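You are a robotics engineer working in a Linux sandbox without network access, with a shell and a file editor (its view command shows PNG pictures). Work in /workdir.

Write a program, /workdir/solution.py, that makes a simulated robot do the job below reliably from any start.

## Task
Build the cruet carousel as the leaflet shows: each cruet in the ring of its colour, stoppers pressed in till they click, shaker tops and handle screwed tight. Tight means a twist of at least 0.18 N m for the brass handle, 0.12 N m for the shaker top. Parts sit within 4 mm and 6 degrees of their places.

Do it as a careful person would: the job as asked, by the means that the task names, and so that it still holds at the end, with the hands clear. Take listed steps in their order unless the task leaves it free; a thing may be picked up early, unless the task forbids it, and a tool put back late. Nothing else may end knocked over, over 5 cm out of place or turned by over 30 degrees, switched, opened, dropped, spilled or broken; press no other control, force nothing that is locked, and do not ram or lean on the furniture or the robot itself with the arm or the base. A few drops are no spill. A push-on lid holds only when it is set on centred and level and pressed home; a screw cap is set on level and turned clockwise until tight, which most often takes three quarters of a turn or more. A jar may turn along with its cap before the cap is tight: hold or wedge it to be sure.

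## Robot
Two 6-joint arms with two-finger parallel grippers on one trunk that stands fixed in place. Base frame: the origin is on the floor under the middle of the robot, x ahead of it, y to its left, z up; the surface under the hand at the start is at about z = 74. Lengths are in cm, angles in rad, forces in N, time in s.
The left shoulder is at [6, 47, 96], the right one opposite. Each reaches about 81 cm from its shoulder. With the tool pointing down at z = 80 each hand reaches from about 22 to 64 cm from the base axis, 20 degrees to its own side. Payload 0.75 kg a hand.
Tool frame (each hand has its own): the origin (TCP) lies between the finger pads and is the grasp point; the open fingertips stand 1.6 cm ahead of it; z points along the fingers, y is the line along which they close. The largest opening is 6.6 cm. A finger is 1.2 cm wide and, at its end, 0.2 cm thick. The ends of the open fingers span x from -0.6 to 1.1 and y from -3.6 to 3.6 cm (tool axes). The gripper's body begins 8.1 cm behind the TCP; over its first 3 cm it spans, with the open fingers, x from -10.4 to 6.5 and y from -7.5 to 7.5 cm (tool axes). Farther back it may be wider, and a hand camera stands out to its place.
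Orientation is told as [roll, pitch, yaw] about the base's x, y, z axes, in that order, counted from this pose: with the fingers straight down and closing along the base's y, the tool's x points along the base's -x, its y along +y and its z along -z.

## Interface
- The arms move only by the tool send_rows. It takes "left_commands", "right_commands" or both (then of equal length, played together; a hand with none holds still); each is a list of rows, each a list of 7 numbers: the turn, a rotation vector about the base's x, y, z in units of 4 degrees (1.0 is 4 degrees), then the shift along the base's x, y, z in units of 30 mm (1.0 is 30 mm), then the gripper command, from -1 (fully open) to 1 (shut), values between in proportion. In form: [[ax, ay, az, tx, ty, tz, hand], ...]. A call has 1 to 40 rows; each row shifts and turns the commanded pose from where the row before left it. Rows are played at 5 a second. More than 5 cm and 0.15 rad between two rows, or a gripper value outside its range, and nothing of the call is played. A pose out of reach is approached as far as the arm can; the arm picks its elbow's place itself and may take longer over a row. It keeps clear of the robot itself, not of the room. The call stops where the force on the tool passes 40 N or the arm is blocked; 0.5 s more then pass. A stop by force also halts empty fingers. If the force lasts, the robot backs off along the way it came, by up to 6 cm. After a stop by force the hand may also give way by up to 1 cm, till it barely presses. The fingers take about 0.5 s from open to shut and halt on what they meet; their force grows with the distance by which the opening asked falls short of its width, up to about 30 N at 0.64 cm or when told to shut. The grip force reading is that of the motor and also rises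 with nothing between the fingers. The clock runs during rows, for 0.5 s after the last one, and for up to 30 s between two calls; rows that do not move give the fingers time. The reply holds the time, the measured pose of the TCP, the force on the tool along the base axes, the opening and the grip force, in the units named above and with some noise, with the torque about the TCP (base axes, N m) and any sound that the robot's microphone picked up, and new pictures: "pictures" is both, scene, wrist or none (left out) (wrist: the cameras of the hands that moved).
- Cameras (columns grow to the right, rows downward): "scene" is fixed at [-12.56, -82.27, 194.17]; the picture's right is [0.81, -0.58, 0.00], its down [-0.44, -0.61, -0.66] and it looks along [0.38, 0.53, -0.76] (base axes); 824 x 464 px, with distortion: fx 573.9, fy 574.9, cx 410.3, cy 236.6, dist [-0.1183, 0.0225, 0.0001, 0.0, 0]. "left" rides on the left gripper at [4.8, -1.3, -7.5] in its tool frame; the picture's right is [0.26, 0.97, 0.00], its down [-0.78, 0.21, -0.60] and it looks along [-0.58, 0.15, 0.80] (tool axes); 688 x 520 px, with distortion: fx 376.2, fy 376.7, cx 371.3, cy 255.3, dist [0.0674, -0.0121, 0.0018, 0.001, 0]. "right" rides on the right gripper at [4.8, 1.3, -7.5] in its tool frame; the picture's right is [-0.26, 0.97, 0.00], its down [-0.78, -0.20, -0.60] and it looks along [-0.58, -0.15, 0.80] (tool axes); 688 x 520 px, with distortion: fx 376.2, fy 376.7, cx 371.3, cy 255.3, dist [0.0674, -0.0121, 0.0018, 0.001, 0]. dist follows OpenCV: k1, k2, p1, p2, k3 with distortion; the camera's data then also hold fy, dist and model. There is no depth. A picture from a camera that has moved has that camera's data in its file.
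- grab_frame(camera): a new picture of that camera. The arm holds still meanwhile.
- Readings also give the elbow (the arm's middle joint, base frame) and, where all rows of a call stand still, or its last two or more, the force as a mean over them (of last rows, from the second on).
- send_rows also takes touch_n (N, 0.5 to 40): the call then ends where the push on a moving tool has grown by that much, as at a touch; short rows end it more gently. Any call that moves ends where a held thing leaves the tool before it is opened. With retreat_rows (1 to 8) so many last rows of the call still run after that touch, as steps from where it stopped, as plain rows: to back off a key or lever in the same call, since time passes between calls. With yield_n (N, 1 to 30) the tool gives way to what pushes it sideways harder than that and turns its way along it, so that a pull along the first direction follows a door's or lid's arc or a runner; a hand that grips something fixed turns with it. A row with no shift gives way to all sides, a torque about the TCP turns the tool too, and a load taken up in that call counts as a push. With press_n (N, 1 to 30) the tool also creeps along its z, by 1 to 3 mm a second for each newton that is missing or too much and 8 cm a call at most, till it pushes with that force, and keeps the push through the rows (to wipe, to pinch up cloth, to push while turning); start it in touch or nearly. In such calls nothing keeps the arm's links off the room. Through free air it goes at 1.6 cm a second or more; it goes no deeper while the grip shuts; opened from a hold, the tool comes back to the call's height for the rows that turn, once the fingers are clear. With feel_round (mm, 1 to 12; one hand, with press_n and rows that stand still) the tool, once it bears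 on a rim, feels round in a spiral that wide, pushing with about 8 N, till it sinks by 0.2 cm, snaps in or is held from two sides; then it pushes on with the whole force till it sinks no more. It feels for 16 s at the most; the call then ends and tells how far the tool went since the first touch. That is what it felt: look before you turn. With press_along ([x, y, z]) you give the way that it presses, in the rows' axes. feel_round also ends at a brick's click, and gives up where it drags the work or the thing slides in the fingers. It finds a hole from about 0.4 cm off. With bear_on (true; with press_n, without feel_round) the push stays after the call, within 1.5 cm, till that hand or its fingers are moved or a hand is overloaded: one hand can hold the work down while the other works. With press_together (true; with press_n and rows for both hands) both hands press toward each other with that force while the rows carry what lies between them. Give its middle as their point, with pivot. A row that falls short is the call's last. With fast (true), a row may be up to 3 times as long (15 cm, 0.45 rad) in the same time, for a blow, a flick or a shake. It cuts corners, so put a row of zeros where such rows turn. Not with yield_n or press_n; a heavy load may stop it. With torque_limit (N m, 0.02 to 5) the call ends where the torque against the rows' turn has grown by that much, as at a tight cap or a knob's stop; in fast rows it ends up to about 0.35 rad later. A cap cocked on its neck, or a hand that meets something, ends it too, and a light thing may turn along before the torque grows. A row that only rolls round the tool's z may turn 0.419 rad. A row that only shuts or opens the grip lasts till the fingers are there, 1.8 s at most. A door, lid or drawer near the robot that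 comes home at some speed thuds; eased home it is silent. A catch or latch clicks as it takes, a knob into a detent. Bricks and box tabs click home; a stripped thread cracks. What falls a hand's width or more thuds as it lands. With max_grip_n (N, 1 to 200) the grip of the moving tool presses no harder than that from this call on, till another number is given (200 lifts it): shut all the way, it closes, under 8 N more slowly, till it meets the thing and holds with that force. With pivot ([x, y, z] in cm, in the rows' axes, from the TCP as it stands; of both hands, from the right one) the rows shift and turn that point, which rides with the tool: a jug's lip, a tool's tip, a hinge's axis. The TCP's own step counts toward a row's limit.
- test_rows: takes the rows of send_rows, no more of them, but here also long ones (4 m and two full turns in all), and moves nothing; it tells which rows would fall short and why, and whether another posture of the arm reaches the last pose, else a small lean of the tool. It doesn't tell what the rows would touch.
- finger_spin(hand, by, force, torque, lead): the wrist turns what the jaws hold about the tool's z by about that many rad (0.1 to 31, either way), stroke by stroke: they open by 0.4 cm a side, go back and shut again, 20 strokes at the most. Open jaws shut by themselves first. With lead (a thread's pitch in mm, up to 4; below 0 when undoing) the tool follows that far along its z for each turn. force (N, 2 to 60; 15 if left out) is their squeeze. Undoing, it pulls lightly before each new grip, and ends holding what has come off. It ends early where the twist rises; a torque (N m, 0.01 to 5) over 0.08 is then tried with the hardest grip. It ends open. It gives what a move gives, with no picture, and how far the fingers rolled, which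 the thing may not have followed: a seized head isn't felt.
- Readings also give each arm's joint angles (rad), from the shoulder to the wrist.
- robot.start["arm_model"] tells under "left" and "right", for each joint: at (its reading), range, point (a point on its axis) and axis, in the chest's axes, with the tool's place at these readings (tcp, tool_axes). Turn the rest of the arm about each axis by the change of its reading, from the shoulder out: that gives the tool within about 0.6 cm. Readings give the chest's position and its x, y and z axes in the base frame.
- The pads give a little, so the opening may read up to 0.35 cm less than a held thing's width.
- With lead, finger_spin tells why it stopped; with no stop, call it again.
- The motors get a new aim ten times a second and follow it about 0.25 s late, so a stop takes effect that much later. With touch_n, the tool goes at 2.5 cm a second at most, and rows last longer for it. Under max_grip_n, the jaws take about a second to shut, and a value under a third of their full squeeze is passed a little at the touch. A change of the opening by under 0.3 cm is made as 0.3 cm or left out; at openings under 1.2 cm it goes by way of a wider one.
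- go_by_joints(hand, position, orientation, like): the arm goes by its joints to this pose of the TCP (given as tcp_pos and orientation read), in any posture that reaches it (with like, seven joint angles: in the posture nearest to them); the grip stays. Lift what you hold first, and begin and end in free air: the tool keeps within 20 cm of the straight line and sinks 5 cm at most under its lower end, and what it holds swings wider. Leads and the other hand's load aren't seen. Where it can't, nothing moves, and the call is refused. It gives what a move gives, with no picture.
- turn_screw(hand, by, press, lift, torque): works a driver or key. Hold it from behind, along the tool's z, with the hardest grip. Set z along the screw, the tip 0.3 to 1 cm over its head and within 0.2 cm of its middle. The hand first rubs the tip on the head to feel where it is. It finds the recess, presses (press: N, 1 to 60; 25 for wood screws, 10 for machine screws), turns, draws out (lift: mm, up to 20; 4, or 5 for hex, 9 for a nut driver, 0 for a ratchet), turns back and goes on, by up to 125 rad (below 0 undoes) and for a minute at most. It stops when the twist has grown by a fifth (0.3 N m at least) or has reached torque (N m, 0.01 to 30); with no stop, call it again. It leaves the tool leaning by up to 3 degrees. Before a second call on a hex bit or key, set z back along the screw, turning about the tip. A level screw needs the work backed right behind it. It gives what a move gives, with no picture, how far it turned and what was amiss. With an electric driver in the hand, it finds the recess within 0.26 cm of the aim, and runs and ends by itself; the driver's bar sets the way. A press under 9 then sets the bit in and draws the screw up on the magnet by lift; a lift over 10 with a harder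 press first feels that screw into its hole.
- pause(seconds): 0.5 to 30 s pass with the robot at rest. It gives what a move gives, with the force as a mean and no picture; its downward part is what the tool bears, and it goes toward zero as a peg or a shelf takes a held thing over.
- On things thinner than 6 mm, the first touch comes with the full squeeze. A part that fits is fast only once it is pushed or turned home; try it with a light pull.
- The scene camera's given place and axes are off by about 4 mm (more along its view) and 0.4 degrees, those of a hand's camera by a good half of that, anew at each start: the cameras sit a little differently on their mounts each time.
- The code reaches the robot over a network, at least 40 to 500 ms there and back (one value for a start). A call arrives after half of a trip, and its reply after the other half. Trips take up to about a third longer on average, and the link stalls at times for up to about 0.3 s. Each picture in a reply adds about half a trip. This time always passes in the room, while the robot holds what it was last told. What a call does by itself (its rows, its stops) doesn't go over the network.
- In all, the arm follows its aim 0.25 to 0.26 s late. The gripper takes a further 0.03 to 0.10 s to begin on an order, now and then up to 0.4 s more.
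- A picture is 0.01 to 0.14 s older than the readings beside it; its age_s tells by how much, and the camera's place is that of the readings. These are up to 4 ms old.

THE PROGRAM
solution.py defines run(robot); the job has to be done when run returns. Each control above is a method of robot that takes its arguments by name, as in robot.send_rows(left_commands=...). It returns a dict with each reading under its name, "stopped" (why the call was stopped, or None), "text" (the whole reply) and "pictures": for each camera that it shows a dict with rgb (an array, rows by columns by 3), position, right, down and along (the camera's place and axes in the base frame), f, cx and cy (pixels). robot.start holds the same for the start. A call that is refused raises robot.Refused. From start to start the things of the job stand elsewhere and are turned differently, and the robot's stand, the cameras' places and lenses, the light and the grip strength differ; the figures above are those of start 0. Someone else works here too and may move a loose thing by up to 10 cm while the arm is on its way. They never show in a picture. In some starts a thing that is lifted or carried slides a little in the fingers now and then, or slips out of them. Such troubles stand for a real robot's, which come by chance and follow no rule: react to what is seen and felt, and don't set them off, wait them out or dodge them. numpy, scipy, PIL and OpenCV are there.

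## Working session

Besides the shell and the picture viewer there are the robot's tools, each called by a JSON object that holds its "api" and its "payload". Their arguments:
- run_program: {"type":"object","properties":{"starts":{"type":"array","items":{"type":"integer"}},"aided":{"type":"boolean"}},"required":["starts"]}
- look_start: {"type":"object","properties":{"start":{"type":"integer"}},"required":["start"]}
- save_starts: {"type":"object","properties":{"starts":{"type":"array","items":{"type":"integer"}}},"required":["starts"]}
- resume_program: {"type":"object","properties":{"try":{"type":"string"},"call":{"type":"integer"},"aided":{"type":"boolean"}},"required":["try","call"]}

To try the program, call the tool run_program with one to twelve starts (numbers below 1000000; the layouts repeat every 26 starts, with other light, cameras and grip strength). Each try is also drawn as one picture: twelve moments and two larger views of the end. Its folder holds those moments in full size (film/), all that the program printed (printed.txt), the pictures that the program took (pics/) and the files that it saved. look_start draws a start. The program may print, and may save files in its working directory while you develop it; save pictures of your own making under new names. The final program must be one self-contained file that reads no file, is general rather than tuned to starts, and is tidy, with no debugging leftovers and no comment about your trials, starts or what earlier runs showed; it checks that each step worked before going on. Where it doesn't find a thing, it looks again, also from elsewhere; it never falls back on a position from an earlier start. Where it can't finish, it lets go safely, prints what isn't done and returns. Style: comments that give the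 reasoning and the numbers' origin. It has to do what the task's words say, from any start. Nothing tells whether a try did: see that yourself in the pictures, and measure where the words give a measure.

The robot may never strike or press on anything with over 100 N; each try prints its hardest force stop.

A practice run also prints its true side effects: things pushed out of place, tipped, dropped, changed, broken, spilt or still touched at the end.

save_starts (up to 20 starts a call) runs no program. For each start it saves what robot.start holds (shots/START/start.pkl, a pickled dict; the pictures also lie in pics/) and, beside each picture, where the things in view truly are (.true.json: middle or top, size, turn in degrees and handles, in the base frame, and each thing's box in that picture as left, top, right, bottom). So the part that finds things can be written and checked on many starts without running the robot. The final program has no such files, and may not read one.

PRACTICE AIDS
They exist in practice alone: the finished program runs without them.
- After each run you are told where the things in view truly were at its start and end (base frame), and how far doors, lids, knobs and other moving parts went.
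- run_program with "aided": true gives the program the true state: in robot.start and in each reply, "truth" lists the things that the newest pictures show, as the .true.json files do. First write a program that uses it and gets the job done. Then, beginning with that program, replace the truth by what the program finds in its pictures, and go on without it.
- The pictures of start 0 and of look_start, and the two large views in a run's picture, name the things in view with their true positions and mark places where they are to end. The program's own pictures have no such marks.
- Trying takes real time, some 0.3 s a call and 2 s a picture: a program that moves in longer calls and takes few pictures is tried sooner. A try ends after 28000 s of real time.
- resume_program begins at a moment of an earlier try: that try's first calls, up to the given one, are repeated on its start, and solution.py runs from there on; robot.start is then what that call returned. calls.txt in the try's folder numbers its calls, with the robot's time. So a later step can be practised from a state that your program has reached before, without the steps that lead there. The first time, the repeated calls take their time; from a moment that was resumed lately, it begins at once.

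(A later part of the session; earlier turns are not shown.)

```bash
cd /workdir; ls; wc -l src/* dev/*.py 2>/dev/null; ls dev
```

```text
__pycache__
dev
pics
runs
shots
solution.py
src
start0
v
   156 src/a_kin.py
   147 src/b_view.py
    95 src/c_calib.py
   327 src/d_shape.py
    60 src/e_parts.py
   262 src/f_find.py
   308 src/g_arm.py
   126 src/h_plan.py
   176 src/i_work.py
   180 src/j_scout.py
   182 src/k_carousel.py
   233 src/l_hands.py
   266 src/m_turn.py
   214 src/z_run.py
    77 dev/ba0.py
    23 dev/cam0.py
    13 dev/devrun.py
     6 dev/ed.py
    26 dev/err0.py
    53 dev/err1.py
    25 dev/ex1.py
    15 dev/ex10.py
    18 dev/ex11.py
     9 dev/ex12.py
    18 dev/ex13.py
    14 dev/ex14.py
    21 dev/ex15.py
    15 dev/ex16.py
    22 dev/ex17.py
    25 dev/ex2.py
    24 dev/ex3.py
    25 dev/ex4.py
    26 dev/ex5.py
    25 dev/ex6.py
    22 dev/ex7.py
    25 dev/ex8.py
    14 dev/ex9.py
    36 dev/ex_lib.py
   112 dev/exlib.py
    27 dev/hand.py
    32 dev/heat.py
    13 dev/kin0.py
  2655 dev/lib.py
    14 dev/mkcache.py
    74 dev/mock.py
    15 dev/mont.py
    78 dev/prof.py
    22 dev/sf.py
    14 dev/sh.py
    18 dev/stiff.py
    24 dev/t1.py
    13 dev/t10.py
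    13 dev/t11.py
    11 dev/t12.py
    12 dev/t13.py
     8 dev/t14.py
    13 dev/t15.py
    16 dev/t16.py
    53 dev/t17.py
    66 dev/t18.py
     7 dev/t19.py
     8 dev/t2.py
    20 dev/t20.py
     6 dev/t21.py
     7 dev/t22.py
    12 dev/t23.py
    11 dev/t24.py
    15 dev/t25.py
     6 dev/t26.py
     5 dev/t27.py
    15 dev/t28.py
     7 dev/t29.py
    21 dev/t3.py
    11 dev/t30.py
    18 dev/t31.py
    21 dev/t32.py
    12 dev/t33.py
    17 dev/t34.py
    21 dev/t4.py
    14 dev/t5.py
     4 dev/t6.py
     8 dev/t7.py
    17 dev/t8.py
    17 dev/t9.py
    64 dev/tools.py
    31 dev/tops.py
    24 dev/tops2.py
     8 dev/tr.py
    28 dev/u1.py
    12 dev/u2.py
    13 dev/u3.py
     7 dev/u4.py
    28 dev/u5.py
    19 dev/u6.py
    44 dev/v.py
    17 dev/w1.py
    18 dev/w2.py
    38 dev/w3.py
    35 dev/w4.py
    26 dev/w5.py
    11 dev/w6.py
    18 dev/w7.py
    29 dev/w8.py
    13 dev/w9.py
   193 dev/wrap.py
    19 dev/x1.py
    21 dev/x2.py
     9 dev/x3.py
    13 dev/zz.py
  7650 total
ba0.py
build.sh
cache1.pkl
cache24.pkl
cal0.pkl
cal0b.pkl
cal3.pkl
cal9.pkl
cam0.py
cfg
dev.sh
devrun.py
ed.py
err0.py
err1.py
ex1.py
ex10.py
ex11.py
ex12.py
ex13.py
ex14.py
ex15.py
ex16.py
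ex17.py
ex2.py
ex3.py
ex4.py
ex5.py
ex6.py
ex7.py
ex8.py
ex9.py
ex_lib.py
exlib.py
go.sh
hand.py
heat.py
kin0.py
lg
lib.py
mkcache.py
mock.py
mont.py
prof.py
sf.py
sh.py
src_old1
src_old2
src_old3
src_old4
src_old5
stiff.py
stop
t1.py
t10.py
t11.py
t12.py
t13.py
t14.py
t15.py
t16.py
t17.py
t18.py
t19.py
t2.py
t20.py
t21.py
t22.py
t23.py
t24.py
t25.py
t26.py
t27.py
t28.py
t29.py
t3.py
t30.py
t31.py
t32.py
t33.py
t34.py
t4.py
t5.py
t6.py
t7.py
t8.py
t9.py
tools.py
tops.py
tops2.py
tr.py
tr0b.pkl
u1.py
u2.py
u3.py
u4.py
u5.py
u6.py
v.py
w1.py
w2.py
w3.pkl
w3.py
w4.pkl
w4.py
w5.py
w6.py
w7.py
w8.py
w9.py
wrap.py
x1.py
x2.py
x3.py
zz.py
```

```bash
cd /workdir; cat src/a_kin.py src/e_parts.py src/g_arm.py
```

```text
import collections
import itertools
import math

import cv2
import numpy as np
from scipy import sparse
from scipy.optimize import linear_sum_assignment
from scipy.spatial import ConvexHull, cKDTree
from scipy.spatial.transform import Rotation

X_AXIS, Y_AXIS, UP = np.eye(3)
TOOL_DOWN = np.diag([-1.0, 1.0, -1.0])  # tool axes at roll = pitch = yaw = 0


def turn(vector):
    """Rotation matrix of a rotation vector."""
    return cv2.Rodrigues(np.asarray(vector, float))[0]


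def turn_of(matrix):
    """Rotation vector of a rotation matrix."""
    return Rotation.from_matrix(matrix).as_rotvec()


def skew(v):
    """Cross-product matrices of an array of vectors."""
    m = np.zeros(v.shape[:-1] + (3, 3))
    m[..., 0, 1], m[..., 0, 2], m[..., 1, 2] = -v[..., 2], v[..., 1], -v[..., 0]
    return m - np.swapaxes(m, -1, -2)


def unit(v):
    return v / np.maximum(np.linalg.norm(v, axis=-1, keepdims=True), 1e-9)


def wrap(angle):
    return (angle + math.pi) % (2 * math.pi) - math.pi


def heading(angle):
    return np.array([math.cos(angle), math.sin(angle), 0.0])


def attitude(yaw, lean=0.0):
    """Tool axes with the fingers leaning from the vertical towards the heading yaw.

    The line along which the fingers close stays level, so an upright part is gripped square.
    """
    return turn(UP * yaw) @ turn([0.0, -lean, 0.0]) @ TOOL_DOWN


class Pose:
    """A place p (cm) and axes R (columns)."""

    def __init__(self, p, R=None):
        self.p = np.array(p, float)
        self.R = np.eye(3) if R is None else np.array(R, float)

    def __matmul__(self, other):
        return Pose(self.p + self.R @ other.p, self.R @ other.R)

    def inverse(self):
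        return Pose(-self.R.T @ self.p, self.R.T)

    def apply(self, points):
        return np.asarray(points) @ self.R.T + self.p

    def local(self, points):
        return (np.asarray(points) - self.p) @ self.R

    def shifted(self, by):
        return Pose(self.p + by, self.R)

    def moved(self, twist):
        """Shifted by twist[:3] and turned about its own origin by twist[3:] (base axes)."""
        return Pose(self.p + twist[:3], turn(twist[3:]) @ self.R)

    def twist_to(self, other):
        return np.r_[other.p - self.p, turn_of(other.R @ self.R.T)]

    def tilt(self):
        return math.acos(min(1.0, self.R[2, 2]))


class Chain:
    """One arm's geometry, and the errors of its readings once they are calibrated.

    The errors are a constant offset in each joint, a small shift and turn of the hand camera on
    its mount, and a small shift and tilt of the arm's base.
    """

    JOINTS = [0, 1, 3, 4, 5, 6]  # the third of the seven readings is a fixed dummy
    # Their spread before calibration (cm, rad), from the robot's description: "2 to 6 degrees" at the
    # wrist, "some millimetres" in place, and 0.2 cm and 0.2 degrees for the camera, more along its view.
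    SPREAD = np.r_[[0.015] * 3, [0.05] * 3, 0.17, 0.17, 0.33, [0.003] * 3, [0.5] * 3, [0.006] * 2]

    def __init__(self, start, side):
        model = start["arm_model"][side]
        chest = Pose(start["chest position"])
        self.axes = unit(np.array(model["axis"], float)[self.JOINTS])
        self.points = chest.apply(np.array(model["point"], float)[self.JOINTS])
        self.tool = Pose(chest.apply(model["tcp"]), Rotation.from_matrix(np.array(model["tool_axes"]).T).as_matrix())
        self.limits = np.array(model["range"])[self.JOINTS]
        # Refer everything to the posture with all joints at zero: the arm straight up.
        self.tool, self.axes, self.points = self.frames(-np.array(model["at"])[self.JOINTS])
        self.shoulder = self.points[1]
        self.errors = np.zeros(len(self.SPREAD))
        self.white = np.full(3, 255.0)  # what its camera reads for a white surface

    def frames(self, q):
        """The tool's pose and each joint's axis and point at the joint angles q."""
        at = Pose(np.zeros(3))
        axes, points = [], []
        for axis, point, angle in zip(self.axes, self.points, q):
            axes.append(at.R @ axis)
            points.append(at.apply(point))
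            R = turn(axis * angle)
            at = at @ Pose(point - R @ point, R)
        return at @ self.tool, np.array(axes), np.array(points)

    def jacobian(self, q, point=None):
        tool, axes, points = self.frames(q)
        return np.r_[np.cross(axes, (tool.p if point is None else point) - points).T, axes.T]

    def solve(self, pose, bend):
        """Joint angles for a tool pose, with the elbow up and the wrist bent down (1) or up (-1); None if out of reach."""
        upper, fore = self.points[2] - self.shoulder, self.points[4] - self.points[2]
        a, b = np.linalg.norm(upper), np.linalg.norm(fore)
        w = pose.p - pose.R[:, 2] * np.linalg.norm(self.tool.p - self.points[4]) - self.shoulder
        d = np.linalg.norm(w)
        if not 12.0 < d < a + b:
            return None
        crank = math.atan2(upper[0], upper[2])
        elbow = math.acos((d * d - a * a - b * b) / (2 * a * b))
        swing = math.atan2(w[1], w[0])
        lift = math.atan2(math.hypot(w[0], w[1]), w[2]) - math.atan2(b * math.sin(elbow), a + b * math.cos(elbow))
        M = (turn(UP * swing) @ turn([0.0, lift + elbow, 0.0])).T @ pose.R
        q = np.array([swing, lift - crank, elbow + crank, math.atan2(bend * M[1, 2], bend * M[0, 2]),
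                      bend * math.acos(np.clip(M[2, 2], -1, 1)), math.atan2(bend * M[2, 1], -bend * M[2, 0])])
        q *= np.round(self.axes.sum(axis=1))  # the left arm counts some joints the other way
        for _ in range(2):  # the model's axes are not exactly square: polish
            q = q + np.linalg.lstsq(self.jacobian(q), self.frames(q)[0].twist_to(pose), rcond=1e-4)[0]
        return q

    def base(self):
        """The rigid motion that takes the arm from where it should stand to where it does."""
        R = turn([*self.errors[15:17], 0.0])
        return Pose(self.errors[12:15] + self.shoulder - R @ self.shoulder, R)

    def true_pose(self, q):
        return self.base() @ self.frames(q + self.errors[:6])[0]

    def correction(self, q):
        """The rigid motion that takes the hand from where it is read to where it is."""
        return self.true_pose(q) @ self.frames(q)[0].inverse()


TABLE = 74.0  # from the robot's description
TRAY = 74.5  # the trays' floors are 5 mm thick
POCKET_CIRCLE, RING_CIRCLE = 4.6, 6.8


def _one(*args, **kwargs):
    return [(Shape(*args, **kwargs), np.zeros(3))]


def _around(shape, radius, count):
    return [(shape, radius * heading(2 * math.pi * k / count)) for k in range(count)]


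# The kit's parts (cm), measured by fitting these sections to close views from several sides.
_SHAKER = _one([(0, 0), (1.82, 0), (2.0, 0.25), (2.0, 4.23), (1.4, 4.66), (1.4, 6.0), (1.03, 6.0), (1.03, 4.6),
                (0, 4.6)], rims=[1, 3, 4, 5, 6])
_BOTTLE = _one([(0, 0), (1.8, 0), (2.0, 0.27), (1.98, 4.88), (1.08, 6.27), (1.08, 7.62), (0.65, 7.62), (0.65, 6.2),
                (0, 6.2)], rims=[1, 4, 5, 6])
KINDS = {
    "foot": _one([(0, 0), (8.5, 0), (8.5, 1.0), (8.02, 1.55), (5.32, 1.55), (3.89, 1.55), (0.6, 1.55), (0.6, 6.7),
                  (0.5, 6.88), (0.4, 6.88), (0.4, 9.0), (0.28, 9.15), (0, 9.15)], rims=[1, 2, 3, 4, 5, 6, 8, 11]),
    "cage": _one([(0.65, 0), (6.1, 0), (6.1, 1.0), (1.4, 1.0), (1.4, 1.87), (0.65, 1.87)])
    + _around(Shape([(1.06, 0), (1.2, 0), (1.2, 1.0), (1.06, 1.0)], rims=[3], limbs=False, solid=False),
              POCKET_CIRCLE, 6),
    "ball": [(Sphere(1.0), np.zeros(3))],
    "platter": _one([(0.65, 0), (9.8, 0), (9.8, 0.87), (9.65, 1.0), (1.69, 1.0), (1.69, 3.22), (0.68, 3.22)],
                    rims=[1, 2, 4, 5, 6])
    + _around(Shape([(0, 1.0), (2.42, 1.0), (2.42, 1.8), (2.32, 1.8), (2.13, 1.58), (2.13, 1.03), (0, 1.03)],
                    rims=[1, 2, 4, 5]), RING_CIRCLE, 5),
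    "collar": _one([(0.45, 0), (1.4, 0), (1.4, 0.8), (0.52, 0.8)]),
    "handle": _one([(0, 0), (1.26, 0), (1.26, 1.59), (0.55, 2.09), (0.55, 4.3), (1.27, 4.61), (1.27, 5.81),
                    (0.78, 6.33), (0, 6.33)]),
    "pepper": _SHAKER,
    "salt": _SHAKER,
    "chilli": _one([(0, 0), (1.85, 0), (2.0, 0.22), (2.0, 4.8), (1.64, 4.8), (1.64, 0.8), (0, 0.8)], rims=[1, 3, 4]),
    "vinegar": _BOTTLE,
    "soy": _BOTTLE,
    "lid": _one([(0, 0), (1.5, 0), (1.5, 0.68), (2.0, 0.68), (2.0, 0.98), (0.69, 1.42), (0.69, 2.58), (0.5, 2.8),
                 (0, 2.8)]),
    "stopper": _one([(0, 0), (0.5, 0), (0.63, 0.15), (0.63, 0.9), (1.1, 0.9), (1.1, 2.2), (0.8, 2.58), (0, 2.58)],
                    rims=[1, 4, 6]),
    "top": _one([(1.43, 0), (1.66, 0), (1.66, 1.56), (0, 1.56), (0, 1.38), (1.43, 1.38)]),
}

COUNTS = {**dict.fromkeys(KINDS, 1), "ball": 6, "stopper": 2, "top": 2}
CRUETS = ("soy", "vinegar", "chilli", "salt", "pepper")

# Colours as shares of white. A cruet's is the mean of its own and that of its ring, which is lit from above.
COLOURS = {"soy": (0.15, 0.15, 0.14), "vinegar": (0.5, 0.16, 0.13), "chilli": (0.24, 0.41, 0.3),
           "salt": (0.68, 0.68, 0.66), "pepper": (0.17, 0.25, 0.4), "lid": (0.3, 0.5, 0.36),
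           "handle": (0.4, 0.27, 0.06), "collar": (0.55, 0.42, 0.11), "stopper": (0.72, 0.7, 0.66),
           "top": (0.55, 0.55, 0.53), "ball": (0.42, 0.38, 0.32)}


def colour_gap(colours, kind):
    """How unlike a kind the median of some colours is: by hue, and less by brightness, which shade changes."""
    r, g, b = np.log((np.median(colours, axis=0) + 0.03) / (np.array(COLOURS[kind]) + 0.03))
    return math.hypot(r - g, b - g, 0.5 * g)


FULL_OPENING = 6.6
WRIST_REACH = 59.2  # shoulder to wrist; the arm is straight at 60.6, and steers badly just before
ELBOW_AT_REACH = 0.62  # the elbow's angle there


class Trouble(Exception):
    """A step did not go as planned."""


class Slipped(Trouble):
    """A part has left the hand."""


def row(twist, grip):
    """A row of send_rows: turns count in 4 degrees, shifts in 3 cm."""
    return [float(x) for x in np.r_[np.degrees(twist[3:]) / 4, twist[:3] / 3, grip]]


class Link:
    """The line to the robot; keeps the newest readings and notes when a click is heard."""

    def __init__(self, robot):
        self.robot = robot
        self.reply = dict(robot.start)
        self.clicked = False

    def call(self, name, **arguments):
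        try:
            answer = getattr(self.robot, name)(**arguments)
        except self.robot.Refused as refusal:
            raise Trouble("the robot refused: %s" % refusal) from refusal
        self.reply.update(answer)
        sounds = " ".join(line for line in answer["text"].splitlines() if line.startswith("heard"))
        self.clicked |= "snap" in sounds or "click" in sounds
        return answer

    def send(self, rows_by_arm, **options):
        """Plays rows, 40 at a call, for one hand or both; returns why they were stopped, or None."""
        length = max(len(rows) for rows in rows_by_arm.values())
        for first in range(0, length, 40):
            commands = {arm.side + "_commands": (rows + arm.still(length - len(rows)))[first:first + 40]
                        for arm, rows in rows_by_arm.items()}
            answer = self.call("send_rows", **commands, **options)
            if answer["stopped"] or "out of reach" in answer["text"]:
                for arm in rows_by_arm:  # after that the command is the measured pose
                    arm.slack, arm.strain = np.zeros(6), np.zeros(6)
                break
        return self.reply["stopped"]


class Arm:
    """Moves one hand to true poses, in spite of reading errors and joint friction."""

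    # A joint follows its command only once that leads by PLAY, and then pushes by STIFF (N m per rad)
    # for each further lead. Both are from comparing commands with readings.
    PLAY = np.radians([0.2, 0.65, 0.25, 0.2, 0.25, 0.3])
    STIFF = np.array([43.0, 265.0, 227.0, 10.4, 37.0, 10.4])
    RUN = np.radians([0.7, 1.6, 0.8, 1.0, 1.0, 1.5])  # a run well beyond the play

    def __init__(self, link, side):
        self.link, self.side = link, side
        self.sign = 1.0 if side == "left" else -1.0
        self.chain = Chain(link.reply, side)
        self.eye = np.array([4.8, -1.3 * self.sign, -7.5])  # its camera, in tool axes
        self.slack = np.zeros(6)  # how far each joint's command is thought to lead it
        self.strain = np.zeros(6)  # and how much farther, since something is in the hand's way
        self.aim = None
        self.grip = -1.0
        self.held, self.hold, self.width = None, None, 0.0  # the part in the hand, its pose in tool axes, its width

    def reading(self, name):
        return self.link.reply[self.side + "_" + name]

    @property
    def opening(self):
        return float(self.reading("grip_width"))

    @property
    def bend(self):
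        """1 while the wrist is bent down, as for all work from above; -1 while it is bent up."""
        return math.copysign(1.0, self.reading("joint angles")[Chain.JOINTS[4]])

    def read_pose(self):
        return Pose(self.reading("tcp_pos"), Rotation.from_euler("xyz", self.reading("orientation")).as_matrix() @ TOOL_DOWN)

    def joints(self):
        """Read joint angles, sharpened by the tool's pose, which is told more finely."""
        q = np.array(self.reading("joint angles"))[Chain.JOINTS]
        miss = self.chain.frames(q)[0].twist_to(self.read_pose())
        J = self.chain.jacobian(q) * np.array([1, 1, 1, 20, 20, 20])[:, None]
        return q + np.linalg.solve(J.T @ J + 0.5 * np.eye(6), J.T @ (miss * [1, 1, 1, 20, 20, 20]))

    def pose(self):
        return self.chain.correction(self.joints()) @ self.read_pose()

    def held_pose(self):
        return self.pose() @ self.hold

    def bearing(self, point):
        """The heading from the shoulder to a point."""
        return math.atan2(point[1] - self.chain.shoulder[1], point[0] - self.chain.shoulder[0])

    def distance(self, points):
        """The level distance from the shoulder."""
        return np.linalg.norm(points[..., :2] - self.chain.shoulder[:2], axis=-1)

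    def reach_left(self, pose):
        """How much nearer than its limit the wrist is for this pose (cm)."""
        wrist = pose.p - pose.R[:, 2] * np.linalg.norm(self.chain.tool.p - self.chain.points[4])
        return WRIST_REACH - np.linalg.norm(wrist - self.chain.shoulder - self.chain.errors[12:15])

    def within_reach(self, pose):
        """The pose, leant outward as far as is needed, which keeps the fingertips in place; after that, drawn in."""
        while self.reach_left(pose) < 0 and self.distance(pose.p) > 20.0:
            out = heading(self.bearing(pose.p))
            pose = pose.moved(np.r_[0, 0, 0, 0.015 * np.cross(out, UP)]) if pose.R[:, 2] @ out < 0.5 else pose.shifted(-0.3 * out)
        return pose

    def joints_for(self, pose, bend=None):
        """The joint readings at which the hand truly has this pose, with the wrist bent as now or as given; None if it can't."""
        bend = bend or self.bend
        q = self.chain.solve(self.chain.base().inverse() @ pose, bend) if self.reach_left(pose) > -0.9 else None
        if q is None:
            return None
        q = q - self.chain.errors[:6]
        inside = (q > self.chain.limits[:, 0] + 0.04) & (q < self.chain.limits[:, 1] - 0.04)
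        return q if inside.all() and bend * q[4] > 0.12 else None

    def turns_through(self, poses):
        """Whether the hand can go through these poses without a joint meeting its limit."""
        path = [self.joints_for(pose) for pose in poses[::4] + poses[-1:]]
        return all(q is not None for q in path) and np.abs(np.diff(path, axis=0)).max() < 1.5

    def must_reach(self, pose, bend=None):
        q = self.joints_for(pose, bend)
        if q is None:
            raise Trouble("the %s hand can't reach %s" % (self.side, np.round(pose.p, 1)))
        return q

    def way(self, start, goal, pace):
        """Joint angles a row apart from start to goal, with gentle ends and at most pace cm a row.

        The wrist's joints turn evenly, so they never pass a limit. The fingertips go straight but
        for a bend round the shoulder, so the way is in reach if both its ends are. Where the elbow
        would come near to straight, and might flip over, the wrist makes up for it.
        """
        a, b = self.chain.true_pose(start).p, self.chain.true_pose(goal).p
        centre, swing = self.chain.shoulder * [1, 1, 0], wrap(self.bearing(b) - self.bearing(a))
        rows = max(np.linalg.norm(b - a) / pace, np.linalg.norm(goal - start) / 0.13)
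        ramp = min(2, int(rows / 2))
        steps = np.r_[np.arange(1, ramp + 1) / (ramp + 1), np.ones(max(1, math.ceil(rows - ramp)))]
        steps = np.r_[steps, steps[:ramp][::-1]]
        path, straightest = [], min(start[2], goal[2], ELBOW_AT_REACH) - 0.01
        for share in np.cumsum(steps) / steps.sum():
            point = centre + turn(UP * swing * share) @ ((1 - share) * (a - centre) + share * turn(-UP * swing) @ (b - centre))
            q = start + (goal - start) * share
            for _ in range(3):
                free = [0, 1, 2] if q[2] > straightest else [0, 1, 4]
                J = self.chain.jacobian(q)[:3, free]
                q[free] += np.linalg.solve(J.T @ J + 10.0 * np.eye(3), J.T @ (point - self.chain.true_pose(q).p))
                q[2] = max(q[2], straightest)
            path.append(q)
        return path

    def path_through(self, goals, pace):
        """The way through several joint postures; it halts a row at each, as the arm would cut the corner."""
        path = [self.joints()]
        for goal in goals:
            path += self.way(path[-1], goal, pace) + [goal]
        return path[1:-1]

    def still(self, count):
        return [row(np.zeros(6), self.grip)] * count

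    def rows_for(self, path):
        """Rows that take the joints along path, each joint's command leading it by its play."""
        q = self.joints()
        command = self.chain.frames(q + self.slack + self.strain)[0]
        rows, self.strain, self.aim = [], np.zeros(6), path[-1]
        for aim in path:
            # A joint that has hardly anything to do is left in its friction.
            urge = np.clip(np.abs(aim - q) / np.radians(0.12) - 0.25, 0, 1)
            self.slack = self.slack + urge * (np.sign(aim - q) * self.PLAY - self.slack)
            q, target = aim, self.chain.frames(aim + self.slack)[0]
            twist = command.twist_to(target)
            pieces = math.ceil(max(np.linalg.norm(twist[:3]) / 4.9, np.linalg.norm(twist[3:]) / 0.147, 1e-9))
            rows += [row(twist / pieces, self.grip)] * pieces
            command = target
        return rows

    def play(self, rows, **options):
        """Sends rows and makes sure that what the hand held is still in it."""
        stopped = self.link.send({self: rows}, **options)
        if self.held and stopped:
            self.link.send({self: self.still(2)})  # gives empty fingers the time to shut
        if self.held and self.has_lost():
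            raise Slipped("the %s slipped out of the hand" % self.held.kind)
        return stopped

    def has_lost(self):
        return self.opening < self.width - 0.7

    def move(self, *goals, pace=4.0):
        """A move through free air."""
        stopped = self.play(self.rows_for(self.path_through([self.must_reach(goal) for goal in goals], pace)))
        if stopped or np.linalg.norm(self.pose().p - goals[-1].p) > 3.0:  # friction accounts for half of that
            raise Trouble(stopped or "the %s hand fell short of its goal" % self.side)

    def bend_over(self, goal):
        """Goes to a pose with the wrist bent the other way. Rows can't steer it through its dead point, so it goes by joints."""
        bend = -self.bend
        q = self.must_reach(goal, bend)
        pose = self.chain.frames(q)[0]
        angles = Rotation.from_matrix(pose.R @ TOOL_DOWN).as_euler("xyz")
        answer = self.link.call("go_by_joints", hand=self.side, position=pose.p.tolist(), orientation=angles.tolist(),
                                like=np.insert(q, 2, 0.0).tolist())
        self.slack, self.strain = np.zeros(6), np.zeros(6)
        if answer["stopped"] or self.bend != bend:
            raise Trouble(answer["stopped"] or "the %s wrist did not bend over" % self.side)

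    def approach(self, goal, pace):
        """Comes to goal from 1.5 cm above, on a last run in which every joint slides one way.

        Joints that have no part in coming down still go by more than their play, so that they all
        stop the same distance behind their commands each time.
        """
        q = self.must_reach(goal)
        down = np.linalg.lstsq(self.chain.jacobian(q), np.r_[-1.5 * UP, 0, 0, 0], rcond=1e-4)[0]
        run = np.where(np.abs(down) > 0.0015, np.sign(down), 1.0) * np.maximum(np.abs(down), self.RUN)
        path = self.path_through([q - run], pace)
        stopped = self.play(self.rows_for(path + [q - run * share for share in (1.0, 0.65, 0.3, 0.0)]))
        if stopped:
            raise Trouble(stopped)

    def line_up(self, goal, tolerance):
        """Approaches goal again and again, till friction leaves the held part or the fingertips close enough to it."""
        point = self.hold.p if self.held else UP * TIP_Z
        for count in range(2, 9):
            self.approach(goal, pace=1.5)
            if np.linalg.norm((self.pose().apply(point) - goal.apply(point))[:2]) < tolerance:
                break
            # Chance and a steady error both play in: aim off by a shrinking share of each miss.
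            self.strain = (1 - 1 / count) * (self.aim - self.joints())

    def push(self, goal, pace=0.5, **options):
        """Moves to a goal that something may keep the hand from."""
        stopped = self.play(self.rows_for(self.way(self.joints(), self.must_reach(goal), pace)), **options)
        if not stopped:
            self.strain = self.aim - self.joints()
        return stopped

    def lower(self, goal, pace, **options):
        """Like push, but from free air: there only friction has kept the hand off its aim, so that is made up for."""
        self.strain = np.zeros(6)
        return self.push(goal, pace, **options)

    def bear(self, poses, force, **options):
        """Goes through poses, a row each, while pushing on what is there with force (N, base axes).

        Simply aiming deeper would make the soft arm skid outward by half as much. Instead each
        joint's command leads by its own share of the load, so the push is straight.
        """
        path = [q + self.chain.jacobian(q)[:3].T @ force / 100 / self.STIFF for q in map(self.must_reach, poses)]
        before = self.joints() + self.strain
        ramp = [before + (path[0] - before) * share for share in (0.33, 0.67)]
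        stopped = self.play(self.rows_for(ramp + path) + self.still(2), **options)
        if not stopped:
            self.strain = self.aim - self.joints()
        return stopped

    def relax(self):
        """Takes the command back to where the hand is, so that it does not jump on letting go."""
        q = self.joints()
        twist = self.chain.frames(q + self.slack + self.strain)[0].twist_to(self.chain.frames(q)[0])
        twist[3:5] = 0.0  # a miss in tilt is mostly the command's own drift, which this would double
        self.slack, self.strain = np.zeros(6), np.zeros(6)
        self.link.send({self: [row(twist / 3, self.grip)] * 3})

    def ask_opening(self, width):
        """Sets the opening that the next rows ask for."""
        self.grip = float(np.clip(1 - 2 * width / FULL_OPENING, -1, 1))

    def set_opening(self, width):
        self.ask_opening(width)
        self.link.send({self: self.still(1)})

    def shut(self, force):
        self.grip = 1.0
        self.link.send({self: self.still(1)}, max_grip_n=force)
        self.width = self.opening

    def facing(self, target, distance, yaw, lean):
        """The pose at which the camera sees target from that distance, between the fingertips."""
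        R = attitude(yaw, lean)
        return Pose(target - R @ (self.eye + distance * unit(np.array([0.0, 0.0, 2.5]) - self.eye)), R)

    def holding_at(self, point, R, axis=UP):
        """The pose nearest to the axes R at which the held part is at point, along axis."""
        own = R @ self.hold.R[:, 2]
        tip = np.cross(own, axis)
        R = turn(unit(tip) * math.atan2(np.linalg.norm(tip), own @ axis)) @ R
        return Pose(point - R @ self.hold.p, R)

    def look(self):
        picture = self.link.call("grab_frame", camera=self.side)["pictures"][self.side]
        return View(picture, self.chain, self.joints(), self.read_pose(), self.opening)
```

```bash
cd /workdir; cat src/h_plan.py src/i_work.py
```

```text
# Per kind: the width gripped, the lowest height on the part that a fingertip may come to, and the
# height at which it is best gripped (cm above its underside).
GRIPS = {
    "foot": (1.2, 2.0, 3.4),
    "cage": (2.8, 1.15, 1.5),
    "ball": (2.0, 0.7, 1.0),
    "platter": (3.38, 1.3, 2.4),
    "collar": (2.8, 0.13, 0.5),
    "handle": (2.5, 4.2, 5.25),
    "pepper": (4.0, 2.0, 3.3),
    "salt": (4.0, 2.0, 3.3),
    "chilli": (4.0, 2.2, 3.5),
    "vinegar": (4.0, 2.4, 3.7),
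    "soy": (4.0, 2.4, 3.7),
    "lid": (1.38, 1.45, 2.05),
    "stopper": (2.2, 1.1, 1.7),
    "top": (3.32, 0.3, 0.9),
}


def grip_pose(kind, lean, x=PAD_X):
    """The tool's pose in a part's own axes when it holds the part with this lean, at x across the pads."""
    _, lowest, best = GRIPS[kind]
    corner = 0.6 * abs(math.sin(lean))  # a leaning fingertip dips by half its width
    depth = float(np.clip((best - lowest - corner) / math.cos(lean), 0.2, TIP_Z))
    R = attitude(0.0, lean)
    return Pose(UP * (lowest + corner + depth * math.cos(lean)) - R @ [x, 0.0, TIP_Z - depth], R)


def side_grip(kind, lean):
    """Like grip_pose, for turning a part over: the fingertips keep 2 mm off the ground, whether it lies or stands."""
    width, _, best = GRIPS[kind]
    sine, cosine = abs(math.sin(lean)), math.cos(lean)
    height = best - 0.15
    below = height if cosine > 0 else KINDS[kind][0][0].height - height
    depth = min(TIP_Z, (width / 2 - 0.2 - 0.6 * abs(cosine)) / sine, (below - 0.2 - 0.6 * sine) / max(abs(cosine), 0.01))
    R = attitude(0.0, lean)
    return Pose(UP * height - R @ [PAD_X, 0.0, TIP_Z - max(depth, 0.2)], R)


def gap(points, posts, above=1.0):
    """The least distance from points to posts (x, y, radius, top); height over a post counts above times."""
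    low, high = points.min(axis=0), points.max(axis=0)
    grown = posts[:, 2:3] + 3.0
    posts = posts[((posts[:, :2] > low[:2] - grown) & (posts[:, :2] < high[:2] + grown)).all(axis=1)
                  & (posts[:, 3] > low[2] - 3.0)]
    if not len(posts):
        return 3.0
    points = points[points[:, 2] < posts[:, 3].max() + 3.0]
    beside = np.hypot(points[:, :1] - posts[:, 0], points[:, 1:2] - posts[:, 1]) - posts[:, 2]
    over = (points[:, 2:] - posts[:, 3]) * above
    return min(3.0, float(np.where((beside > 0) & (over > 0), np.hypot(beside, over), np.maximum(beside, over)).min()))


def hand_gap(pose, openings, posts, own=None):
    """How clear of the posts the hand is at these openings; of the gripped part's own, only its body has to be.

    Fingertips may come close above a surface: heights are well known, and a touch there does no harm.
    """
    body = gap(pose.apply(BODY_POINTS), posts if own is None else np.r_[posts, own])
    fingers = np.concatenate([finger_points(opening) for opening in openings])
    return min(gap(pose.apply(fingers), posts, above=6.0), body - 0.4)


def frames_at(point, axis=UP):
    """The axes that a part at point, along axis, can be given for gripping it, as it is round.

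    For one that stands they differ in yaw. Round one that lies the fingers have to close level,
    which leaves two.
    """
    if abs(axis[2]) > 0.94:
        axis, ys = UP * np.sign(axis[2]), [heading(math.pi / 2 + k * math.pi / 12) for k in range(24)]
    else:
        ys = [sign * unit(np.cross(UP, axis)) for sign in (1.0, -1.0)]
    return [Pose(point, np.c_[np.cross(y, axis), y, axis]) for y in ys]


def frames_of(thing):
    return frames_at(thing.pose.p, thing.pose.R[:, 2])


def best_stance(arm, frames, grip, openings, posts, own, rise):
    """Among a part's frames the one in which the hand is best off: (merit, frame).

    The hand has to reach it, also rise higher up, and to keep clear on the way down.
    """
    best = (-math.inf, None)
    for frame in frames:
        pose = frame @ grip
        left = min(arm.reach_left(pose), arm.reach_left(pose.shifted(UP * rise)))
        q = arm.joints_for(pose) if left > 0 else None
        if q is None:
            continue
        # Best are postures near the plain one, which leave the wrist room to turn either way.
        merit = 0.04 * min(left, 6.0) - 0.07 * abs(q[5]) - 0.1 * abs(q[3]) - max(0.0, 0.45 - q[4])
        if merit + 1.0 > best[0]:
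            clear = min(hand_gap(pose.shifted(UP * up), openings, posts, own) for up in (0.0, 2.5))
            merit += min(clear, 0.5) + 0.5 * min(clear, 1.0) + 4.0 * min(clear - 0.25, 0.0)
            best = max(best, (merit, frame), key=lambda b: b[0])
    return best


class Plan:
    """How a part is to be moved: the arm, the grip, the opening, and the part's frames where it is taken and put."""

    def __init__(self, merit=-math.inf, arm=None, grip=None, opening=None, take=None, put=None):
        self.merit, self.arm, self.grip, self.opening, self.take, self.put = merit, arm, grip, opening, take, put

    def sound(self):
        """Whether it is in reach and touches nothing; best_stance gives about 1 for an easy stance."""
        return self.merit > -0.6

    def bearable(self):
        """Whether the hand brushes nothing by more than 2 mm, which is the margin in the posts' sizes."""
        return self.merit > -7.5


def open_for(kind, spare=0.8):
    """The opening on the way down to a part, with so much to spare on each side."""
    return min(GRIPS[kind][0] + 2 * spare, FULL_OPENING)


SPARES = {0.8: 0.0, 0.5: 0.3, 0.3: 0.6}  # where room is short it may be less: what each costs in merit
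RELEASE = 1.0  # the fingers open by this much to let go


OVER_TRAYS = TRAY + 9.0 + TIP_Z  # with the tool this high, the fingertips pass over the tallest loose part
LEVEL = 1.43  # the lean of a hand that lies level: its camera then clears a tray, and its housing the other hand


class Bench:
    """What stands where, and the hands' ways between it."""

    def __init__(self, link):
        self.link = link
        self.arms = self.left, self.right = Arm(link, "left"), Arm(link, "right")
        self.observer = None  # the arm whose camera watches the other's work
        self.holder = None  # the arm that holds a shaker for the other
        self.forget()

    def forget(self):
        self.things, self.trays = [], []
        # As posts: the table, and the plate that the arms stand on, which ends at x = 20 with its top at 83.3.
        self.fixtures = np.array([[45.0, 0.0, 200.0, TABLE], [20.6 - 1000.0, 0.0, 1000.0, 83.5]])

    def other(self, arm):
        return self.left if arm is self.right else self.right

    def add_fixtures(self, points, radius, top):
        self.fixtures = np.r_[self.fixtures, np.c_[points[:, :2], np.full(len(points), radius), np.zeros(len(points)) + top]]

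    def posts(self, *left_out):
        held = [arm.held for arm in self.arms]
        posts = [self.fixtures] + [t.posts() for t in self.things if t not in (*held, *left_out)]
        if self.holder:
            x, y, z = self.holder.pose().apply(BODY_POINTS).T
            posts.append(np.c_[x, y, np.ones(len(x)), z + 0.5])
        return np.concatenate(posts)

    def clearance(self, arm, pose, posts):
        """How far the hand is from the posts: with what it holds, or empty at any opening, as that may change on the way."""
        if arm.held:
            points = [BODY_POINTS, finger_points(arm.opening), arm.hold.apply(arm.held.skin())]
        else:
            points = [BODY_POINTS] + [finger_points(opening) for opening in (0.0, FULL_OPENING / 2, FULL_OPENING)]
        return gap(pose.apply(np.concatenate(points)), posts)

    def clear_above(self, arm, pose, room=1.2):
        """The lowest pose straight above this one that leaves the hand that much room."""
        posts = self.posts()
        for rise in np.arange(0.0, 25.0, 0.5):
            if self.clearance(arm, pose.shifted(UP * rise), posts) >= room:
                break
        return pose.shifted(UP * rise)

    def rise(self, arm):
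        """Lifts the hand straight up till it is clear of everything."""
        arm.move(arm.within_reach(self.clear_above(arm, arm.pose())), pace=1.2)

    def route(self, arm, goal):
        """Poses on the way to goal: straight up, and over at the lowest height that is clear."""
        ends, posts = (arm.pose(), goal), self.posts()
        lowest = min(end.p[2] for end in ends)
        # Someone may have moved a part: the empty hand keeps above them all.
        for level in (lowest if arm.held else max(lowest, OVER_TRAYS)) + np.arange(0.0, 30.0, 1.5):
            tops = [arm.within_reach(end.shifted(UP * (level - end.p[2]))) if level > end.p[2] else end for end in ends]
            first = arm.joints() if tops[0] is ends[0] else arm.joints_for(tops[0])
            last = arm.joints_for(tops[1])
            if first is None or last is None:
                continue
            poses = [arm.chain.true_pose(q) for q in arm.way(first, last, 2.0)]
            # The arm strays by up to a centimetre on a long way, less so near its ends.
            if all(self.clearance(arm, pose, posts) > min(2.0, 0.9 + 0.3 * min(np.linalg.norm(pose.p - end.p) for end in ends))
                   for pose in poses):
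                return [top for top, end in zip(tops, ends) if top is not end]
        raise Trouble("no clear way for the %s hand" % arm.side)

    def travel(self, arm, goal):
        other = self.other(arm)
        if self.observer is arm:
            self.observer = None
            # Where the hands have crossed, the one that came last has to leave first.
            if (arm.pose().p[1] - other.pose().p[1]) * arm.sign < 10.0:
                self.park(other)
        arm.move(*self.route(arm, goal), goal)

    def park(self, arm, bend=1.0):
        """Takes a hand back to its own side, out of the other's way and high above the tray, and bends its wrist as given."""
        rests = {1.0: Pose([33.0, 40.0 * arm.sign, 97.0], attitude(0.0)),
                 -1.0: Pose([52.0, 38.0 * arm.sign, 99.0], attitude(-0.2 * arm.sign, LEVEL))}
        if np.linalg.norm(arm.pose().p - rests[arm.bend].p) > 3.0:
            self.travel(arm, rests[arm.bend])
        if arm.bend != bend:
            arm.bend_over(rests[bend])

    def make_way(self, arm, point):
        """Parks the other hand unless it is well to its own side of a point that this one is going to."""
        other = self.other(arm)
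        if (other.pose().p[1] - point[1]) * other.sign < 24.0:
            self.park(other)

    def watch(self, worker, point, poses):
        """Sets the other hand's camera to see a point from another side, while the worker is in these poses.

        One camera alone tells a distance along its view only by size.
        """
        arm, posts = self.other(worker), self.posts()
        if arm is self.holder:
            return
        hand = cKDTree(np.concatenate([pose.apply(np.r_[BODY_POINTS, finger_points(5.0)]) for pose in poses]))
        ring = np.array([point + heading(a) for a in np.arange(12) * math.pi / 6])
        tool, best = poses[0], (-math.inf, None)
        arm.ask_opening(FULL_OPENING)
        for distance, lean, swing in itertools.product((27.0, 33.0), (0.55, 0.3), (0.0, 0.35, -0.35, 0.7, -0.7)):
            pose = arm.facing(point, distance, arm.bearing(point) + swing, lean)
            if arm.reach_left(pose) < 1.0 or arm.joints_for(pose) is None or self.clearance(arm, pose, posts) < 2.5:
                continue
            eye = pose.apply(arm.eye)
            hidden = [thing.blocks(ring, eye) for thing in self.things if thing is not worker.held and 2.5 < thing.away(point) < 20]
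            hidden += [hull_blocks(planes, tool.local(ring), tool.local(eye), 0.1) for planes in hand_hulls(3.0)]
            apart = hand.query(pose.apply(np.r_[BODY_POINTS, finger_points(FULL_OPENING)]))[0].min()
            angle = np.linalg.norm(np.cross(unit(eye - point), unit(tool.apply(worker.eye) - point)))
            merit = (0.5 * angle - np.any(hidden, axis=0).mean() - 0.03 * distance - 0.15 * abs(swing) + min(0.0, apart - 5.0)
                     - 0.01 * np.linalg.norm(pose.p - arm.pose().p))
            best = max(best, (merit, pose), key=lambda b: b[0])
        if best[0] < -3.0:
            return self.park(arm)
        if np.linalg.norm(best[1].p - arm.pose().p) > 1.5:
            if (worker.pose().p[1] - best[1].p[1]) * worker.sign < 21.0:
                self.park(worker)
            self.travel(arm, best[1])
        self.observer = arm

    def views(self, arm):
        """New pictures of this hand's camera and, if it is watching, the other's."""
        views = [arm.look()]
        if self.observer is self.other(arm):
            views.append(self.observer.look())
            views[1].other_hands.append((views[0].tool, hand_hulls(arm.opening)))
        if self.holder:
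            views[0].other_hands.append((self.holder.pose(), hand_hulls(self.holder.opening)))
        if arm.held:
            arm.held.pose = views[0].tool @ arm.hold
        return views

    def view_of(self, point, distance, swing=0.0):
        """A picture of a place from the nearer hand, as steeply from above as it reaches; [] if none does."""
        for arm in sorted(self.arms, key=lambda a: a.distance(point)):
            arm.ask_opening(FULL_OPENING)
            for lean in (-0.25, 0.0, 0.2, 0.4, 0.6, 0.8):
                pose = self.clear_above(arm, arm.facing(point, distance, arm.bearing(point) + swing, lean), 2.5)
                if arm.reach_left(pose) > 1.0 and arm.joints_for(pose) is not None:
                    self.make_way(arm, pose.p)
                    self.travel(arm, pose)
                    self.observer = None
                    return [arm.look()]
        return []

    def plan(self, thing, frames, rise):
        """The best way to take a part and to put it into one of these frames, coming down by rise."""
        best, kind = Plan(), thing.kind
        around, own = self.posts(thing), thing.posts()
        if thing.upright() and frames[0].tilt() < 0.1:
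            grips = [(grip_pose(kind, lean), lean) for lean in (0.0, 0.15, 0.3, 0.45, 0.6, 0.75, 0.9, 1.05)]
        else:  # a turn is best shared evenly between taking and putting
            even = (thing.pose.tilt() + frames[0].tilt()) / 2
            grips = [(side_grip(kind, sign * (even + more)), abs(more))
                     for more in (0.0, 0.12, -0.12, 0.3, -0.3, 0.5, -0.5) for sign in (1, -1)]
        for spare, (grip, cost), arm in itertools.product(SPARES, grips, self.arms):
            cost, openings = cost + SPARES[spare], (GRIPS[kind][0], open_for(kind, spare))
            if best.merit > 2.4 - cost:  # more than any stances can give
                continue
            merit, take = best_stance(arm, frames_of(thing), grip, openings, around, own, 6.0)
            if merit + 1.25 - cost > best.merit and take:
                more, put = best_stance(arm, frames, grip, [GRIPS[kind][0] + RELEASE], around, None, rise)
                # Either stance touching something spoils the plan.
                merit = merit + more - cost + 3.0 * (min(merit, 0.0) + min(more, 0.0))
                if merit > best.merit:
                    best = Plan(merit, arm, grip, openings[1], take, put)
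        return best
```

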